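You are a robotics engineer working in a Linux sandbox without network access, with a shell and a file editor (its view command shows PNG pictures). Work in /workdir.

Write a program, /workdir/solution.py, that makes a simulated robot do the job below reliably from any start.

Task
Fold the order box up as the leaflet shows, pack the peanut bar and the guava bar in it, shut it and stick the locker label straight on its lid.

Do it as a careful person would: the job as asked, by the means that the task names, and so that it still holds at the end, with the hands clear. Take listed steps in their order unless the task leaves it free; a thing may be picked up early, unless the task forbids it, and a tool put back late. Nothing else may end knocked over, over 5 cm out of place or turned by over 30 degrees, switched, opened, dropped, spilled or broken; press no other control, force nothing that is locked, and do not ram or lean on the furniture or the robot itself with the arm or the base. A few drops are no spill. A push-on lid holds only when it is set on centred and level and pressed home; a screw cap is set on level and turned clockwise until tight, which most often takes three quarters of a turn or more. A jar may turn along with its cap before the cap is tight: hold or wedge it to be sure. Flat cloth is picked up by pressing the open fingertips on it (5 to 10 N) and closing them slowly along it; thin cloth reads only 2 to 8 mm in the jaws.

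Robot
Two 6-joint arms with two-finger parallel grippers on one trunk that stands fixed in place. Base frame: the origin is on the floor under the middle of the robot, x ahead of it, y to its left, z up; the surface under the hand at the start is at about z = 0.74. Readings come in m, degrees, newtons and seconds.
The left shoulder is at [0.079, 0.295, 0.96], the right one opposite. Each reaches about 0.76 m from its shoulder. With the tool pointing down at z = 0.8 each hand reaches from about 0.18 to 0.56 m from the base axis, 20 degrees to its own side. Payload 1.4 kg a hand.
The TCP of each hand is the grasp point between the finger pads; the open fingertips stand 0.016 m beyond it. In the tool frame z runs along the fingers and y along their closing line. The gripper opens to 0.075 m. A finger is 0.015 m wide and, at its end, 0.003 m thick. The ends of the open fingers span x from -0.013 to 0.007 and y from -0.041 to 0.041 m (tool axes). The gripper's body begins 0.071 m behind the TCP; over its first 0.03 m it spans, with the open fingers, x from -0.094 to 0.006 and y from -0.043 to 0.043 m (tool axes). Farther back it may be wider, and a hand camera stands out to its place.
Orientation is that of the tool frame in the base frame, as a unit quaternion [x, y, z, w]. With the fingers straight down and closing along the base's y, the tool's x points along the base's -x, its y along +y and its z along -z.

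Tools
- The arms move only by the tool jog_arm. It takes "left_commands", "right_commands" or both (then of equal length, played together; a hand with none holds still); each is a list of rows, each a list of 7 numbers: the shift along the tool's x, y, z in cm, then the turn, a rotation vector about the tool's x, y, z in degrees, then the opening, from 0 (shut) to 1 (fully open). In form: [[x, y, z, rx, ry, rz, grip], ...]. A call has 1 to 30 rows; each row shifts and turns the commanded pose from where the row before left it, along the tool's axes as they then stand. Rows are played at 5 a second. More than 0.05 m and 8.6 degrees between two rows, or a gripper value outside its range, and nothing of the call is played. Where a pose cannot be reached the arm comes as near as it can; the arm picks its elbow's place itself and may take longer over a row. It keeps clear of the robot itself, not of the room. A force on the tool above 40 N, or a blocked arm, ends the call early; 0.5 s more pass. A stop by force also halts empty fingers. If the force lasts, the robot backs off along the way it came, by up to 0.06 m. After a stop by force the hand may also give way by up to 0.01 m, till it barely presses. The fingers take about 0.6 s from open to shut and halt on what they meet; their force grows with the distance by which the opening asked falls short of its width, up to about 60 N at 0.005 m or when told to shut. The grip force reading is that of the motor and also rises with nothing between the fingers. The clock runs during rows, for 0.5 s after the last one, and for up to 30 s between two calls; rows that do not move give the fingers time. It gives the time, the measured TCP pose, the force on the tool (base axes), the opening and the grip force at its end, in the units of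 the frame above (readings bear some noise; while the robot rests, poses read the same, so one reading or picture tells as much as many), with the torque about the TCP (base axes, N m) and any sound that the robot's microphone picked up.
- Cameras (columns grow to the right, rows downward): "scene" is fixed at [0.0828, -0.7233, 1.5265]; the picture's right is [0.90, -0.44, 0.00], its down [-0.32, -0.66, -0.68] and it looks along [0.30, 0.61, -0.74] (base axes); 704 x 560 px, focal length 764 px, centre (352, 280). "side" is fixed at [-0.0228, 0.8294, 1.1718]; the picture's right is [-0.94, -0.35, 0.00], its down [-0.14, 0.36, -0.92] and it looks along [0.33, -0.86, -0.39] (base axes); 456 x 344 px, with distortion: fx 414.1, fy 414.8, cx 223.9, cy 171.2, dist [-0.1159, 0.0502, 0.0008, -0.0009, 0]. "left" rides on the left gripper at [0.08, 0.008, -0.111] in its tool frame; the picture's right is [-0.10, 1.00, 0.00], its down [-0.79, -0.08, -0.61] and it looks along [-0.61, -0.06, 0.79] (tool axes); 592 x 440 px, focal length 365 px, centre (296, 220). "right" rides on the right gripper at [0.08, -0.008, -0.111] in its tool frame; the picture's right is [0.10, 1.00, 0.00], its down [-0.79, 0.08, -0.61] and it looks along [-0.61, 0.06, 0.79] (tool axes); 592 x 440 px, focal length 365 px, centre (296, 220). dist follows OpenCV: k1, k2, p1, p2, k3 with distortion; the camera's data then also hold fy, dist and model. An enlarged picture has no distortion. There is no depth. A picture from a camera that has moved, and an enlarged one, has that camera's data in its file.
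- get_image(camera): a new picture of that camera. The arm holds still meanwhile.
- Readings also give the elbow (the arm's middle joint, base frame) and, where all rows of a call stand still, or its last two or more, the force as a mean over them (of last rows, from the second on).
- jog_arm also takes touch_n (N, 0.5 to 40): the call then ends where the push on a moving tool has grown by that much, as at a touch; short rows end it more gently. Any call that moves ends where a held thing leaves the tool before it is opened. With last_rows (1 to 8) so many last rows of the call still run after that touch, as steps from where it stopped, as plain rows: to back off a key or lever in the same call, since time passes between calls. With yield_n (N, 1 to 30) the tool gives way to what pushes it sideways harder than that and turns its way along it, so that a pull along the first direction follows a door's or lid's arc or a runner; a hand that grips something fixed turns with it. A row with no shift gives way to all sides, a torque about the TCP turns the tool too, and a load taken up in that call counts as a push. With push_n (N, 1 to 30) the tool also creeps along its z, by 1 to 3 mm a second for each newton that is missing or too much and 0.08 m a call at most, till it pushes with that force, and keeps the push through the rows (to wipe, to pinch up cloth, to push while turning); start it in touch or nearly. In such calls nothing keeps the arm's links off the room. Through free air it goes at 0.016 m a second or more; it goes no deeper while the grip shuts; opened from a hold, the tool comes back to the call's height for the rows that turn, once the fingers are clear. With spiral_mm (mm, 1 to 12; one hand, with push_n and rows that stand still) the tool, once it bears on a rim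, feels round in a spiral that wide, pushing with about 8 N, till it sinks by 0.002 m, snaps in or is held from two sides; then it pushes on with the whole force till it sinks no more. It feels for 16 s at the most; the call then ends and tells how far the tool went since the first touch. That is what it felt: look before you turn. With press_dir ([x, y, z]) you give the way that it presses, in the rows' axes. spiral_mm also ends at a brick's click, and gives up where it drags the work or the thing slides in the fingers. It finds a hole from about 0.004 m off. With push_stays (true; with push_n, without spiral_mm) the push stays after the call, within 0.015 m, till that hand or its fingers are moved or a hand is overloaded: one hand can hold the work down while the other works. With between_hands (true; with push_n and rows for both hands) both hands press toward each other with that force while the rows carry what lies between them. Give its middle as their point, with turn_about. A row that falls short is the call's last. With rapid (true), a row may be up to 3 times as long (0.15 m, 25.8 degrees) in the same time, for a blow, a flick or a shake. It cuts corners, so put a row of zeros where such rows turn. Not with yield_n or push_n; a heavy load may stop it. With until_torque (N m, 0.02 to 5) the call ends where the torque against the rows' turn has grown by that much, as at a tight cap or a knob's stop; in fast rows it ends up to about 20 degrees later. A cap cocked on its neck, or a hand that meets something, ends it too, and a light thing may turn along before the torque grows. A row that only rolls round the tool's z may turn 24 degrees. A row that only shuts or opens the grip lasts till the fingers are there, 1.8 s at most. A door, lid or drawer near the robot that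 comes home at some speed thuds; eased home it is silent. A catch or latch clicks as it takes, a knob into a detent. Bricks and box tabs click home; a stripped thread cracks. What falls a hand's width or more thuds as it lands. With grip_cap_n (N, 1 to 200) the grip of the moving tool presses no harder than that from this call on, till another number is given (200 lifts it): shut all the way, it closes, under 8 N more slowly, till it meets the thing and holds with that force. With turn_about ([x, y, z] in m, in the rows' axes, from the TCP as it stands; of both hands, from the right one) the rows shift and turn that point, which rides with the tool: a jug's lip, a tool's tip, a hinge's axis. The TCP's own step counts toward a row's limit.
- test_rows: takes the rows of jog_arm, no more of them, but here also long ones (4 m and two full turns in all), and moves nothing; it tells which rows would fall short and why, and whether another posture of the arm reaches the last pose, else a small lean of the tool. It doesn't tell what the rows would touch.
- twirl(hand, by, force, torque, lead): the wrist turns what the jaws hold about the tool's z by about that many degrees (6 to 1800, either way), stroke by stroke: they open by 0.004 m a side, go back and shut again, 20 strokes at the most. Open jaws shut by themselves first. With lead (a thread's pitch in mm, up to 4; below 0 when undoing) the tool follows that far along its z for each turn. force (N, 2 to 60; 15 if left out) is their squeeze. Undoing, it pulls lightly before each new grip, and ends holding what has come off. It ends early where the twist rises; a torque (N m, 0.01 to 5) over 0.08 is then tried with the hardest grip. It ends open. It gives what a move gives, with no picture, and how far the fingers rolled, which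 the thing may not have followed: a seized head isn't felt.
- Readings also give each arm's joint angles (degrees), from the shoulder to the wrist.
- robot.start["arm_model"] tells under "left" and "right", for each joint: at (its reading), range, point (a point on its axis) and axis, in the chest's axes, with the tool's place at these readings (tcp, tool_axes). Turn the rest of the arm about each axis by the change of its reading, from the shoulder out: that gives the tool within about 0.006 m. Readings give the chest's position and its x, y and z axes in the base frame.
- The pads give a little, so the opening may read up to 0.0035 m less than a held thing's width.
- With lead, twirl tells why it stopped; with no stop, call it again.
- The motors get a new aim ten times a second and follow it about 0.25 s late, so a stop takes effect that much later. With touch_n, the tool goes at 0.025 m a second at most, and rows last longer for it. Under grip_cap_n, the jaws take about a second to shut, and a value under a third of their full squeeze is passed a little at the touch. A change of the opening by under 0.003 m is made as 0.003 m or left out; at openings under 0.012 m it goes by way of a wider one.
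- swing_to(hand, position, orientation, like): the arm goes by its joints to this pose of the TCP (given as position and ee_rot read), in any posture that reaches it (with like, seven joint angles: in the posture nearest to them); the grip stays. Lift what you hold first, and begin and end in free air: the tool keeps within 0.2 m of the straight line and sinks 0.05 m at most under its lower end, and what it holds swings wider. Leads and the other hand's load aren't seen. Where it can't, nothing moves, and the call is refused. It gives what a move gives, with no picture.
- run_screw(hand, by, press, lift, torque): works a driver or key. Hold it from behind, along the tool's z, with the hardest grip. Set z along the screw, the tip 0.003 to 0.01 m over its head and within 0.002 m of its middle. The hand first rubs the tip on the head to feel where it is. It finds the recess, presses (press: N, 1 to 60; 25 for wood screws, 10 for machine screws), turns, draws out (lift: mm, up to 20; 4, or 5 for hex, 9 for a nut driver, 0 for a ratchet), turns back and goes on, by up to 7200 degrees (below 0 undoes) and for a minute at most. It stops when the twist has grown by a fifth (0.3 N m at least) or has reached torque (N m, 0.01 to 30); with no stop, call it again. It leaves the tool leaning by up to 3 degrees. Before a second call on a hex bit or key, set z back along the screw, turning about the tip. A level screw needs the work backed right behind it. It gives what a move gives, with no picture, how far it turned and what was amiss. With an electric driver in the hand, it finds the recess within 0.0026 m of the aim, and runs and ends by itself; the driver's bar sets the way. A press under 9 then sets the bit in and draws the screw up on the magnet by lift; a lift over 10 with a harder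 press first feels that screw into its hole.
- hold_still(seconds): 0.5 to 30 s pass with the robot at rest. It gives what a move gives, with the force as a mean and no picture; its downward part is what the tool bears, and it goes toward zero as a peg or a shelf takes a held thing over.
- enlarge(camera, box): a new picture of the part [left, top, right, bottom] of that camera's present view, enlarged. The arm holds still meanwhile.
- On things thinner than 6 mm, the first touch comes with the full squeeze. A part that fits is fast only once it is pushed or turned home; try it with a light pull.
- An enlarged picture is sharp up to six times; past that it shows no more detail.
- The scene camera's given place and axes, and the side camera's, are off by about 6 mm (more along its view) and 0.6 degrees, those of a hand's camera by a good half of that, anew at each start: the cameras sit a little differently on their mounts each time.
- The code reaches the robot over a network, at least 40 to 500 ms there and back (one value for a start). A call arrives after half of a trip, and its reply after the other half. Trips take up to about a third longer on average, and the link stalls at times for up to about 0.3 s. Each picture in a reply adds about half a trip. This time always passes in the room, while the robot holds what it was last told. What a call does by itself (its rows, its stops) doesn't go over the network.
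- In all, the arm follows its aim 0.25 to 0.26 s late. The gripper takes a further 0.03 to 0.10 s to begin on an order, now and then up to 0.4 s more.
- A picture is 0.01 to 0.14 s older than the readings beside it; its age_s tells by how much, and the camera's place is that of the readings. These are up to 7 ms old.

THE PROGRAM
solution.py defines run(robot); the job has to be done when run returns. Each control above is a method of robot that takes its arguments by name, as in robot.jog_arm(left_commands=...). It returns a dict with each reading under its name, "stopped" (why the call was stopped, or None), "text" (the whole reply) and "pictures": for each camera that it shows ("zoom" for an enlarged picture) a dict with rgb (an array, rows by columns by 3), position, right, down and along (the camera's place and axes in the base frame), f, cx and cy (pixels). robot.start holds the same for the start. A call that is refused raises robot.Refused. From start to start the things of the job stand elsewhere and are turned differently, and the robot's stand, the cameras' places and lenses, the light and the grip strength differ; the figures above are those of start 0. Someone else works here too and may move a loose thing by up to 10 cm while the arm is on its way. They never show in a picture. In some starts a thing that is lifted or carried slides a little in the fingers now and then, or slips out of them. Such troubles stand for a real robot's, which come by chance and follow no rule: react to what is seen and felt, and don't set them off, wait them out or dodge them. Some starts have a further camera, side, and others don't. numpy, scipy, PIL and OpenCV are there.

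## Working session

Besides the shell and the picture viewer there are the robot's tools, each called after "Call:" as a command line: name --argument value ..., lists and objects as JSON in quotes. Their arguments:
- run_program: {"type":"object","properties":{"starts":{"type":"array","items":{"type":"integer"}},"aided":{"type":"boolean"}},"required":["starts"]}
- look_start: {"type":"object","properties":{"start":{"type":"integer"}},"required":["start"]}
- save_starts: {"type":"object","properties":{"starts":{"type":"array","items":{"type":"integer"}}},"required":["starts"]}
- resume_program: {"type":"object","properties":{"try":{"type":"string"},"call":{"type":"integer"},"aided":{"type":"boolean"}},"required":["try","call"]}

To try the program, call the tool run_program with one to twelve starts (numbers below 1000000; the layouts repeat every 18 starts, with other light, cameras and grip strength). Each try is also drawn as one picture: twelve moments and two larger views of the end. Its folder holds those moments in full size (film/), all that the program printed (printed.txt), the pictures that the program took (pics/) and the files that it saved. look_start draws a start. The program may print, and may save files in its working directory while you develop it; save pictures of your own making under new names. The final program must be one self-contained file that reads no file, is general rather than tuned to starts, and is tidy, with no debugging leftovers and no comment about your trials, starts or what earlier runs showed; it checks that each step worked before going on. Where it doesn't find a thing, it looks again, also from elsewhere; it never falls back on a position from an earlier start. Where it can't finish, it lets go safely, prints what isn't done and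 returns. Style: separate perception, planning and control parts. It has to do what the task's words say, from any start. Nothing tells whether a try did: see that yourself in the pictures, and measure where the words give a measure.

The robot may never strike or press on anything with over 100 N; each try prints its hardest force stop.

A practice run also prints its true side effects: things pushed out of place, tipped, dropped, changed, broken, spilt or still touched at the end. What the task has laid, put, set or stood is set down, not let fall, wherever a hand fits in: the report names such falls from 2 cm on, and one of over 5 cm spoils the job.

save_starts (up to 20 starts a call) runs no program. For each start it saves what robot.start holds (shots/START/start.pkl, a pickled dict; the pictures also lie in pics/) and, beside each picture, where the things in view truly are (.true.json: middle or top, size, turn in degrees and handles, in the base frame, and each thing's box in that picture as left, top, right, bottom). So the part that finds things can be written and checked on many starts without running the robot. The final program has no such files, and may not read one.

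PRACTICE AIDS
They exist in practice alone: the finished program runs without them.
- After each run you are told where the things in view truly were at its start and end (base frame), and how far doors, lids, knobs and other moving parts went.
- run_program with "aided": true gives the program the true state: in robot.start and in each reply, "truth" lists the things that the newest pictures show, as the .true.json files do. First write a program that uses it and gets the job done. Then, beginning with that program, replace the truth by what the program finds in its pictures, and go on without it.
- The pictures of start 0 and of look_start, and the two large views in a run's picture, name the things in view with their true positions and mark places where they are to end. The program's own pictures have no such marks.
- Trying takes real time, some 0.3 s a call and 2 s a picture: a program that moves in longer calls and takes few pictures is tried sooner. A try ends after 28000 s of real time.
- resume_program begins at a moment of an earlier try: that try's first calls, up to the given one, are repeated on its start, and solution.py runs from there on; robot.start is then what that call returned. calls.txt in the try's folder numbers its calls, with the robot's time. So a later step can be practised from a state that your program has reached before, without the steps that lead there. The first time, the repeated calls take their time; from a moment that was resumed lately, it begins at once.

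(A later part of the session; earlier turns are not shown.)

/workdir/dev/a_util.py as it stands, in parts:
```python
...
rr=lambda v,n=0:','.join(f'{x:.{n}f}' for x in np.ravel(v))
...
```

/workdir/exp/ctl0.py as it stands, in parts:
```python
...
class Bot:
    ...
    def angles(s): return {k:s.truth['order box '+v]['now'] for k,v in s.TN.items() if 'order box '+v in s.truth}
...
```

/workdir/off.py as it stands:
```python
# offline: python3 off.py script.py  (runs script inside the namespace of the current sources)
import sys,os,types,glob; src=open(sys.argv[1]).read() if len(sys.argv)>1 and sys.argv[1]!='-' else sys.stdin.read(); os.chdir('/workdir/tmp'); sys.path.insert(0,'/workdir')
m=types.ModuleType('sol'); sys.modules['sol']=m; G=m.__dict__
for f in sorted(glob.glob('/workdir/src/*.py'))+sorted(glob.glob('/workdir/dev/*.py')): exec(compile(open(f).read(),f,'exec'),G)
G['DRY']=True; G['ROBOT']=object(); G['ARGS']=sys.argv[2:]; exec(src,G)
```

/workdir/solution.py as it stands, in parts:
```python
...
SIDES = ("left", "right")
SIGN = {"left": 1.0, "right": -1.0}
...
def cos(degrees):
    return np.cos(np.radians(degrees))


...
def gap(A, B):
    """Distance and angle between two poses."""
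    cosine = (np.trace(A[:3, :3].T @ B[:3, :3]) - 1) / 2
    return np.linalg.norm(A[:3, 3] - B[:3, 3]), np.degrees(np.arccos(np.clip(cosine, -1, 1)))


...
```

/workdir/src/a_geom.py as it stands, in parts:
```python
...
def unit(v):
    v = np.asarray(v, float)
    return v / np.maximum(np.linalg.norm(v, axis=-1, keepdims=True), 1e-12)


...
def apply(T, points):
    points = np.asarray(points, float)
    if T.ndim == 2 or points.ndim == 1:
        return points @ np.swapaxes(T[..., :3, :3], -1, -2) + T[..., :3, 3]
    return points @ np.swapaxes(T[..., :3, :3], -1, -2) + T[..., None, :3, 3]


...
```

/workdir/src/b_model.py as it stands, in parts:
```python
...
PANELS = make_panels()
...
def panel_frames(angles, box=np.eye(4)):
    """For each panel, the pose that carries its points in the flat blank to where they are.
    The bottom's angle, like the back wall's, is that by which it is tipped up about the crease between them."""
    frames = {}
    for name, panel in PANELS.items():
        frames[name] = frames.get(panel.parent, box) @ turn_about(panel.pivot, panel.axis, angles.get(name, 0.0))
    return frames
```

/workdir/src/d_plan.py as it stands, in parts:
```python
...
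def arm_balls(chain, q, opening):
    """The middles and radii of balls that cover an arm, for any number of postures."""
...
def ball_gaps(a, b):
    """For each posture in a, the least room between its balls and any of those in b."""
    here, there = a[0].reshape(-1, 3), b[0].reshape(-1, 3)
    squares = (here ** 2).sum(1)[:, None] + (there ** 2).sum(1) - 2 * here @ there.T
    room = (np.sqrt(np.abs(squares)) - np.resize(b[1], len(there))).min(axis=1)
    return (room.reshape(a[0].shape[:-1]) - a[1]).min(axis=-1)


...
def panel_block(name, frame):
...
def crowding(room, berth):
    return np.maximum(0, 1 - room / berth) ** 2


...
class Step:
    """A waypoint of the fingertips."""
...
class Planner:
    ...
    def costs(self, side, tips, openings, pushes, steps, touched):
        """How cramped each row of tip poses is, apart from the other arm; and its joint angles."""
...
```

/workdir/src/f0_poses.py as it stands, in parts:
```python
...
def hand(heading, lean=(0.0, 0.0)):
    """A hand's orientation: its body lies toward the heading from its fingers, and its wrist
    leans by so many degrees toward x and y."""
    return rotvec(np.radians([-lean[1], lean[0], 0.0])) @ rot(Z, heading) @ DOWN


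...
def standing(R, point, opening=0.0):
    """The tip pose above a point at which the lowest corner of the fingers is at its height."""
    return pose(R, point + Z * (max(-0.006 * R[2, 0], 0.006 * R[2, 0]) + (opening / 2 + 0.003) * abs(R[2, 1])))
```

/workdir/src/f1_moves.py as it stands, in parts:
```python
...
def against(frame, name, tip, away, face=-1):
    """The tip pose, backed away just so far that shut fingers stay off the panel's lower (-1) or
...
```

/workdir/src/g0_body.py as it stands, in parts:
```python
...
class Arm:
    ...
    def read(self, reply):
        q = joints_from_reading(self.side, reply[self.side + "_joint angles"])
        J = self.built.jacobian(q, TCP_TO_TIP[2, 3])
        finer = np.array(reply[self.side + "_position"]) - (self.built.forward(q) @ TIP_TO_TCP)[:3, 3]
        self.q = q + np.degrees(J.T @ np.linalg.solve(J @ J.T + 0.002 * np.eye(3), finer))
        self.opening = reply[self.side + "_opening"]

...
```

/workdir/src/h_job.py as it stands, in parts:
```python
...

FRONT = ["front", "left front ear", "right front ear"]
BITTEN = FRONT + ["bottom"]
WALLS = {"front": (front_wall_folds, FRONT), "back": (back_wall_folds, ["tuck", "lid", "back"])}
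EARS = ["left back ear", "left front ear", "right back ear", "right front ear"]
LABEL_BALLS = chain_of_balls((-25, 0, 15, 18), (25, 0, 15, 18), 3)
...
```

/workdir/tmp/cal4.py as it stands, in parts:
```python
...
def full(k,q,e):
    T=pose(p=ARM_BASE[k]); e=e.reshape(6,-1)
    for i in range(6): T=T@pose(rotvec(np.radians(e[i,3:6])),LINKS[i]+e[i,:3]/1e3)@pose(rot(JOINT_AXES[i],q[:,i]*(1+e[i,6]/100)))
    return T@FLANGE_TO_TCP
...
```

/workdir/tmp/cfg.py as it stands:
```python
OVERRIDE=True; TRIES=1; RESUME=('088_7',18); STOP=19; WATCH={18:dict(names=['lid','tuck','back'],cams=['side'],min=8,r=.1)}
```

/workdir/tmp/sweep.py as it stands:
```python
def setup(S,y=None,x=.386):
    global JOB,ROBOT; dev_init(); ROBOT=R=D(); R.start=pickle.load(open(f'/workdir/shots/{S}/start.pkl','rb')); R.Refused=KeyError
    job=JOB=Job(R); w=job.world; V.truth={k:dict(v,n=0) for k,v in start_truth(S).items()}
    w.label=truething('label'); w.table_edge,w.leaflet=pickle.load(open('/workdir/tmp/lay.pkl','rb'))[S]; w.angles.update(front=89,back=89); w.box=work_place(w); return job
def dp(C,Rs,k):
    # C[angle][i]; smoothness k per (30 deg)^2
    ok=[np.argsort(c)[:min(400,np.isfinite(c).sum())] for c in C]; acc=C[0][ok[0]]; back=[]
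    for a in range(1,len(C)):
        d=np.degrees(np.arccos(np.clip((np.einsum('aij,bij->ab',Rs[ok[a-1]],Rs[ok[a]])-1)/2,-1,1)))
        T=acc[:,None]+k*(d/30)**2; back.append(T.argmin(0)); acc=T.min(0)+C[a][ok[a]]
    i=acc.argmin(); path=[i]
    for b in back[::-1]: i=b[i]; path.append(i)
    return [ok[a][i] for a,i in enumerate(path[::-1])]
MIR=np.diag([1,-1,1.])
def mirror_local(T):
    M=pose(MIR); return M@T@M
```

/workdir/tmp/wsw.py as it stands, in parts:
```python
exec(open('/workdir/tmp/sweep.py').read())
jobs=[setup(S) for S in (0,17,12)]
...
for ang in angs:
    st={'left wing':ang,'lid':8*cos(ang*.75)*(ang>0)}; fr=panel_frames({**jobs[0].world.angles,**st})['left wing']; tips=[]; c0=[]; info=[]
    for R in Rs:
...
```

```bash
cd /workdir && cat > tmp/esw.py <<'E'
exec(open('/workdir/tmp/sweep.py').read())
jobs=[setup(S) for S in (0,17,12)]
ways=list(product(range(-180,180,10),range(-66,11,6),range(0,70,6))); ways=[w for w in ways if np.hypot(w[1],w[2])<72]
Rs=np.array([hand(h,(a,o)) for h,a,o in ways]); angs=[-20,10,40,70,100,125,150]; C=[]; INFO=[]
for j in jobs: j.world.angles.update({s+' front ear':-20. for s in SIDES})
name='left back ear'
for ang in angs:
    wall=np.interp(ang,[0,25,100,150],[88,91,90,84]); st={name:ang,'back':wall}; F=panel_frames({**jobs[0].world.angles,**st}); fr=F[name]; tips=[]; c0=[]; info=[]
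    point=apply(fr,[.066,.09,0])+.038*unit(fr[:3,1]*[1,1,0]); point[2]=.0105
    wing=apply(F['left wing'],PANELS['left wing'].edges[:,:3]); lid=panel_block('lid',F['lid'])
    for R in Rs:
        t0=standing(R,point); t,p=against(fr,name,t0,-unit(fr[:3,2]*[1,1,0])); tips.append(t); off=gap(t,t0)[0]
        ratio=(p[0]-.0565)/max(p[1]-.09,.005); info.append([ratio,off*1e3]); c0.append(6*max(0,ratio*abs(cos(ang))-(.5 if ang<90 else .8))**2+(off/.03)**2)
    tips=np.array(tips); tot=np.array(c0); room=np.full(len(Rs),np.nan)
    for j,side in product(jobs,SIDES):
        T=j.world.box@(tips if side=='left' else mirror_local(tips)); push=1.5*fr[:3,2]*[1,SIGN[side],1]
        c,q=j.planner.costs(side,T[:,None],0.,np.tile(push,(len(T),1,1)),[Step(None,angles={side+' back ear':ang,'back':wall})],[side+' back ear'])
        tot=tot+c/6
        if j is jobs[0] and side=='left':
            ok=np.isfinite(c); room[ok]=ball_gaps(arm_balls(j.hands.arms[side].chain,q[ok,0],0.),(apply(j.world.box,wing),.0015))
    tot=tot+np.nan_to_num(4*crowding(room,.03)); C.append(tot); INFO.append(np.column_stack([info,room*1e3]))
for k in (.5,1.5):
    for a,i in enumerate(dp(C,Rs,k)): print(angs[a],ways[i],'%.2f'%C[a][i],rr(INFO[a][i],1),'best',ways[C[a].argmin()],'%.2f'%C[a].min(),rr(INFO[a][C[a].argmin()],1))
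for a,w in zip(angs,[(0,-18,48),(0,-24,48),(0,-30,42),(0,-36,30),(-10,-30,30),(-30,-30,18),(-30,-30,12)]): i=ways.index(w); print('old',a,'%.2f'%C[angs.index(a)][i],rr(INFO[angs.index(a)][i],1))
E
time python3 off.py tmp/esw.py
```

```text
-20 (-10, 6, 42) 0.83 0.6,12.0,27.1 best (0, 6, 18) 0.52 0.6,12.0,22.5
10 (10, -18, 48) 0.46 0.6,12.0,33.5 best (-30, -18, 54) 0.23 0.4,12.0,27.3
40 (10, -18, 48) 0.07 0.4,8.0,34.1 best (0, -24, 48) 0.07 0.5,8.0,30.6
70 (20, -24, 48) 0.06 0.4,7.0,32.4 best (10, -30, 48) 0.05 0.4,7.0,31.9
100 (30, -30, 48) 0.04 0.4,6.0,31.0 best (0, -48, 12) 0.03 0.5,5.0,30.5
125 (40, -36, 48) 0.02 0.4,4.0,32.7 best (40, -42, 42) 0.02 0.4,4.0,30.7
150 (50, -42, 42) 0.02 0.4,4.0,29.7 best (60, -42, 36) 0.02 0.4,4.0,32.5
-20 (20, -24, 48) 1.84 0.6,23.0,25.2 best (0, 6, 18) 0.52 0.6,12.0,22.5
10 (30, -24, 42) 0.26 0.6,13.0,30.5 best (-30, -18, 54) 0.23 0.4,12.0,27.3
40 (30, -24, 42) 0.08 0.4,8.0,35.5 best (0, -24, 48) 0.07 0.5,8.0,30.6
70 (30, -24, 42) 0.07 0.4,8.0,31.0 best (10, -30, 48) 0.05 0.4,7.0,31.9
100 (40, -30, 42) 0.04 0.4,6.0,29.8 best (0, -48, 12) 0.03 0.5,5.0,30.5
125 (50, -36, 42) 0.03 0.3,5.0,33.7 best (40, -42, 42) 0.02 0.4,4.0,30.7
150 (50, -42, 42) 0.02 0.4,4.0,29.7 best (60, -42, 36) 0.02 0.4,4.0,32.5
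old -20 2.95 0.8,23.0,20.3
old 10 0.49 0.6,15.0,34.8
old 40 0.14 0.5,9.0,26.6
old 70 3.13 0.4,7.0,6.9
old 100 15.98 0.5,5.0,-6.9
old 125 9.25 0.7,9.0,3.5
old 150 12.42 0.8,7.0,-1.2
real	0m13.854s
user	0m13.571s
sys	0m1.465s
```

```bash
cd /workdir && wc src/*.py dev* 2>/dev/null; ls; cat bd.sh build.sh
```

```text
    208    1009    7481 src/a_geom.py
     88     720    4882 src/b_model.py
     58     297    2382 src/c0_world.py
    229    1692   13259 src/c2_vision.py
    122     868    6868 src/c3_things.py
     72     474    4105 src/c4_armmodel.py
    257    1759   14865 src/d_plan.py
     16     111     693 src/f0_poses.py
    327    2669   19588 src/f1_moves.py
    193    1530   11489 src/f2_moves.py
    111     903    6695 src/f3_places.py
    167     909    8335 src/g0_body.py
    126     693    6374 src/g1_hands.py
    170    1072    9480 src/g2_eyes.py
    334    1465   15630 src/h_job.py
      0       0       0 dev
   2478   16171  132126 total
__pycache__
bd.sh
build.sh
bx.sh
bx_old.sh
dev
dry.py
dryall.sh
ed.py
exp
lib.py
mont.py
off.py
out.sh
pics
plot.py
rep.sh
runs
shots
sm.py
solution.py
src
src_old
src_old1
src_old2
start0
tmp
v.py
#!/bin/bash
# dev build: bd.sh "OVERRIDE=True; RESUME=('085',3); STOP=5" [extra.py]
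cd /workdir; echo "$1" > tmp/cfg.py; ./build.sh src/*.py dev/*.py tmp/cfg.py $2
python3 - <<P
import glob,re
exec(open('tmp/cfg.py').read())
if 'RESUME' in dir():
    d='runs/'+RESUME[0].replace('_','_start'); print(d[5:],[l.split()[0] for l in open(d+'/log.txt') if f'== {RESUME[1]} ' in l])
P
#!/bin/bash
# usage: build.sh file1 file2 ...  -> solution.py
cd /workdir; for f in "$@"; do cat $f; echo; echo; done > solution.py; python3 -m py_compile solution.py
```

```bash
cd /workdir && cat src/h_job.py
```

```text
# ==============================================================================================
# THE JOB
# ==============================================================================================

ON_BACK_WALL = partial(press_holds, spots=[(100, v, 1.5) for v in (-75, -40, 40, 75)])
ON_BOTTOM = partial(press_holds, spots=[(25, v, 1.5, 90) for v in (-100, -50, 50, 100)])
ON_SIDE_PANELS = partial(press_holds, spots=[(10, -190, 1.5, 0), (10, 190, 1.5, 0)])
ON_SIDES = partial(press_holds, spots=[(10, -190, 1.5, 0), (10, 190, 1.5, 0), (0, -100, 1.5, 90), (0, 100, 1.5, 90)])

FRONT = ["front", "left front ear", "right front ear"]
BITTEN = FRONT + ["bottom"]
WALLS = {"front": (front_wall_folds, FRONT), "back": (back_wall_folds, ["tuck", "lid", "back"])}
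EARS = ["left back ear", "left front ear", "right back ear", "right front ear"]
LABEL_BALLS = chain_of_balls((-25, 0, 15, 18), (25, 0, 15, 18), 3)
TRIES = 4


def expect(condition, otherwise):
    if not condition:
        raise Failure(otherwise)


class Job:
    def __init__(self, robot):
        self.world = World()
        self.hands = Hands(Body(robot), self.world)
        self.eyes, self.planner = Eyes(self.hands), self.hands.planner
        self.surveyed = self.labelled = False

    def stages(self):
        """What is to be done, how it is done, and how to tell that it is."""
        def bent(name, least):
            return lambda: self.world.angles[name] >= least

        return [("finding the things", self.find_things, lambda: self.surveyed),
                ("breaking the creases", self.break_creases, bent("front", 18)),
                ("front wall", partial(self.raise_wall, "front"), bent("front", 85)),
                ("back wall", partial(self.raise_wall, "back"), bent("back", 85)),
                *((ear, partial(self.fold_ear, ear), bent(ear, least)) for least in (70, 84) for ear in EARS),
                *((side + " side wall", partial(self.roll_side, side), partial(self.is_latched, side)) for side in SIDES),
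                *(("packing the " + bar, partial(self.pack, bar), partial(self.is_packed, bar)) for bar in BARS),
                *((side + " wing", partial(self.fold_wing, side), bent(side + " wing", 86)) for side in SIDES),
                ("shutting the lid", self.shut_lid, bent("lid", 83)),
                ("label", self.stick_label, lambda: self.labelled)]

    def is_latched(self, side):
        return side + " inner" in self.world.fast

    def is_packed(self, name):
        return name not in self.world.bars

    def attempt(self, what, act, is_done):
        """Works at a stage until it is done; after a try that fails, the hands are freed and the box is seen afresh."""
        for tries_left in reversed(range(TRIES)):
            try:
                if tries_left < TRIES - 1:
                    self.free_hands()
                    if self.surveyed:
                        self.eyes.look(reach=15)
                if not is_done():
                    act()
                return expect(is_done(), "it didn't hold")
            except Failure:
                if not tries_left:
                    raise

    def free_hands(self):
        hands = self.hands
        for side in sorted(SIDES, key=lambda side: bool(hands.holding) and hands.holding.side == side):
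            hands.withdraw(side)
        hands.park(*SIDES)

    def prepare(self, ways, touched, holds=None):
        """Chooses among the ways to make a move on the box and those to hold it meanwhile, takes the hold
        and brings the other hand to its start. Gives the move for the box as it is seen from there."""
        world, hands = self.world, self.hands

        def approached(move):
            hands.approach(move)
            self.eyes.look([*self.eyes.fixed, move.side])
            return apart(world.box, planned) < 0.01 and replace(move, steps=moved(move.steps, world.box @ inv(planned)))

        for _ in range(TRIES):
            planned = world.box
            if holds:
                move, hold = self.planner.best_with_hold(ways(world), touched, hands.with_present(holds(world)))
            else:
                move, hold = self.planner.best(ways(world), touched), None
            if not hands.has_hold(hold):
                hands.let_go()
                hold = hold and approached(hold)
                if hold:
                    hands.take_hold(hold)
                if (holds and not hold) or "bottom" in world.worked:
                    continue
            move = approached(move)
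            if move:
                return move
            hands.let_go()
        raise Failure("the box doesn't stay where it is")

    def make(self, ways, touched, holds=None):
        move = self.prepare(ways, touched, holds)
        self.hands.lead(move.side, move.steps)
        self.eyes.look()

    def keep_in_place(self):
        """Takes the box back to its work place if it has got away from there."""
        distance, angle = gap(self.world.box, work_place(self.world))
        if distance > 0.02 or angle > 6:
            move = self.prepare(partial(box_returns, goal=work_place(self.world)), FRONT)
            self.hands.lead(move.side, move.steps)
            self.eyes.look(reach=15)

    def find_things(self):
        self.hands.park(*SIDES)
        self.eyes.find_blank()
        self.eyes.survey()
        self.eyes.measure_arms()
        self.eyes.survey()
        self.surveyed = True

    def first_place_cost(self, box):
        world = copy(self.world)
        world.box, world.bars = box, {}
        try:
            move, _ = Planner(world, self.hands.arms).best_with_hold(first_folds(world, work_place(world)), BITTEN, ON_BACK_WALL(world))
        except Failure:
            return np.inf
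        return move.cost + first_place_costs(world, [box])[0]

    def place_blank(self):
        """Moves the bars out of the way and slides the flat blank to where its first fold can be made."""
        world = self.world
        least, goal = min(((self.first_place_cost(box), box) for box in first_places(world)), key=lambda entry: entry[0])
        for strokes in range(14):
            course = blank_course(world, goal)
            is_placed = self.first_place_cost(world.box) < least + 1.5 + 0.3 * strokes
            points = needed_room(world, [world.box] if is_placed else course)
            name = min(BARS, key=lambda bar: bar_room(world.bars[bar], points))
            if bar_room(world.bars[name], points) < 0.008:
                self.shift_bar(name, points)
            elif is_placed:
                return
            else:
                self.slide_blank(course[:4])
            self.eyes.look(reach=20)
        raise Failure("the flat box doesn't slide into place")

    def slide_blank(self, course):
        world, hands = self.world, self.hands
        left = self.planner.best(slides(world, course, "left"), ())
        right = self.planner.best_beside(slides(world, course, "right"), (), left)
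        for move in (left, right):
            hands.travel(move.side, move.steps[0].tip, 0.0)
        if self.eyes.look(list(self.eyes.fixed)) < 0.008:
            hands.body.follow(left=left.steps, right=right.steps)
            world.box = course[-1]

    def break_creases(self):
        world, hands = self.world, self.hands
        self.place_blank()
        goal = work_place(world)
        move = self.prepare(partial(first_folds, goal=goal), BITTEN, ON_BACK_WALL)
        bite, fold, carry = sections(move)
        hands.lead(move.side, bite)
        self.eyes.look()
        expect(world.angles["bottom"] > 2, "the finger slipped off the front edge")
        hands.lead(move.side, fold)
        hands.let_go()
        hands.park(OTHER[move.side])
        self.eyes.look()
        expect(world.angles["bottom"] > 20, "the front wall isn't in the fingers")
        hands.lead(move.side, carry)
        self.eyes.look(reach=15)

    def raise_wall(self, name):
        """Bends a wall so far over that it springs back to upright."""
        world, hands, (ways, touched) = self.world, self.hands, WALLS[name]
        self.keep_in_place()
        move = self.prepare(partial(ways, goal=EARS_LANDED), touched, ON_BOTTOM if name == "front" else ON_SIDE_PANELS)
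        bending, release = sections(move)
        hands.lead(move.side, bending)
        for force in np.arange(8, 27, 2.5):
            hands.lead(move.side, [wall_press(world, name, bending[-1], force, 3.0)])
            self.eyes.look()
            if world.angles[name] > UPRIGHT / KEPT - 1.5:
                break
        hands.lead(move.side, [replace(wall_press(world, name, bending[-1], force / 2), dwell=SETTING)] + release)
        self.eyes.look()

    def fold_ear(self, name):
        self.keep_in_place()
        self.make(partial(ear_folds, name=name, goal=150), [name], ON_SIDES)

    def straighten_walls(self, holds):
        for name, (ways, touched) in WALLS.items():
            for goal in (92, 96):
                if self.world.angles[name] < UPRIGHT - 2.5:
                    self.make(partial(ways, goal=goal), touched, holds)

    def roll_side(self, side):
        world, body, other, panels = self.world, self.hands.body, OTHER[side], side_panels(side)
        self.keep_in_place()
        if self.is_latched(other):
            holds = partial(press_holds, spots=[(-10, SIGN[other] * 88, 59.6)], force=13.0)
        else:
            holds = partial(press_holds, spots=[(u, SIGN[other] * 93, 1.5, 90) for u in (0, 12, 25)])
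        if "click" not in body.heard:
            if world.angles[panels[0]] < 8:
                self.make(partial(side_lifts, side=side), panels[:3], holds)
                expect(world.angles[panels[0]] >= 8, "the finger slipped off the side panel's edge")
            if not self.is_latched(other):
                self.straighten_walls(holds)
            self.make(partial(side_rolls, side=side), panels, holds)
            expect(world.angles[panels[0]] > 80, "the side wall sprang back")
        self.make(partial(top_presses, side=side), panels)
        expect("click" in body.heard, "the tabs didn't click into their slots")
        world.angles.update(dict.fromkeys(panels, 90.0))
        world.fast, body.heard = world.fast | set(panels), ""

    def reach_for(self, name, place, ways, touched):
        """Brings a hand to the start of the best way to take a thing. Gives that move for the
        thing as it is seen from there, and the thing's pose."""
        for _ in range(TRIES):
            planned, move = place, self.planner.best(ways(place), touched)
            self.hands.approach(move)
            place = self.eyes.locate(name, planned, [move.side])
            if apart(place, planned, 0.04) < 0.012:
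                taking, rest = sections(move)
                return replace(move, steps=moved(taking, place @ inv(planned)) + rest), place
        raise Failure("the %s doesn't stay where it is" % name)

    def carry_bar(self, name, ways, into_box=False):
        """Takes a bar to where the best of the ways leads, and tells the pose that it should then have."""
        world, hands = self.world, self.hands
        move, world.bars[name] = self.reach_for(name, world.bars[name], ways, [name])
        (taking, laying), side, arm = sections(move), move.side, hands.arms[move.side]
        hands.lead(side, taking)
        expect(0.04 < arm.opening < 0.058, "the %s isn't in the fingers" % name)
        world.carried, planned, held = name, world.box, inv(taking[-2].tip) @ world.bars[name]
        load = np.column_stack([apply(held, BAR_BALLS[:, :3]), BAR_BALLS[:, 3]])
        try:
            hands.travel(side, laying[0].tip, load=load)
            if into_box:
                self.eyes.look()
                laying = moved(laying, world.box @ inv(planned))
        except Failure:
            hands.travel(side, taking[-1].tip, load=load)
            hands.lead(side, [Step(taking[-2].tip, pace=0.004)])
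            raise
        finally:
            world.carried = None
        expect(arm.opening > 0.01, "the %s slipped out of the fingers" % name)
        hands.lead(side, laying)
        return next(step.tip for step in laying if step.squeeze) @ held

    def shift_bar(self, name, points):
        laid = self.carry_bar(name, partial(bar_shifts, goals=bar_rests(self.world, name, points)))
        self.hands.park(*SIDES)
        self.world.bars[name] = self.eyes.locate(name, laid)

    def can_pack(self, name, across):
        try:
            return self.planner.best(bar_packs(self.world, self.world.bars[name], across), [name]).cost < 5
        except Failure:
            return False

    def pack(self, name):
        world, across = self.world, (-32, 32)[BARS.index(name)]
        self.keep_in_place()
        self.hands.park(*SIDES)
        world.bars.update({bar: self.eyes.locate(bar, place) for bar, place in world.bars.items()})
        for _ in range(2):
            if not self.can_pack(name, across):
                self.shift_bar(name, around(world.corners(), 0.04) * [1, 1, 0] + TABLE * Z)
        self.carry_bar(name, partial(bar_packs, world, across=across), into_box=True)
        expect(self.eyes.is_in_box(name), "the %s isn't seen in the box" % name)
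        del world.bars[name]

    def fold_wing(self, side):
        self.keep_in_place()
        self.make(partial(wing_folds, side=side, goal=168), [side + " wing"], partial(front_holds, side=OTHER[side]))

    def shut_lid(self):
        world, hands = self.world, self.hands
        self.keep_in_place()
        if world.angles["tuck"] < 55:
            self.make(partial(tuck_folds, goal=122), ["tuck"])
            expect(world.angles["tuck"] >= 55, "the tuck flap sprang back")
        move = self.prepare(lid_shuts, ["tuck", "lid"])
        tucking, pressing = sections(move)
        hands.lead(move.side, tucking)
        self.eyes.look()
        expect(world.angles["lid"] > 66 and 94 < world.angles["tuck"] < 132, "the tuck flap isn't inside the front wall")
        hands.lead(move.side, pressing)
        self.eyes.look(reach=12)

    def stick_label(self):
        world, hands, eyes = self.world, self.hands, self.eyes
        move, label = self.reach_for("label", world.label, partial(label_takes, world), ["feeder", "lid"])
        side = move.side
        hands.lead(side, sections(move)[0])
        hands.travel(side, shifted(label_grip(lid_middle(world), *move.note), 0.03 * Z), load=LABEL_BALLS)
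        eyes.look()
        laying = label_laying(world, side, label_grip(lid_middle(world), *move.note))
        hold = self.planner.best_beside(label_holds(world, OTHER[side]), ["lid"], laying)
        down, out = sections(laying)
        hands.lead(side, down)
        hands.travel(hold.side, hold.steps[0].tip, 0.0)
        hands.take_hold(hold)
        hands.lead(side, out)
        hands.park(side)
        hands.let_go()
        self.make(label_rubs, ["lid"])
        hands.park(*SIDES)
        lid = lid_middle(world)
        found = (eyes.spot(camera, "label", lid, lid[2, 3]) for camera in (*eyes.fixed, *SIDES))
        self.labelled = any(label is not None and apart(label, lid) < 0.012 for label in found)


def run(robot):
    job = Job(robot)
    stages = job.stages()
    try:
        while stages:
            job.attempt(*stages[0])
            stages.pop(0)
    except (Failure, robot.Refused) as failure:
        print("Stopped at '%s': %s. Not done: %s." % (stages[0][0], failure, ", ".join(stage[0] for stage in stages)))
        try:
            job.free_hands()
        except (Failure, robot.Refused) as failure:
            print("The hands aren't clear: %s." % failure)
```

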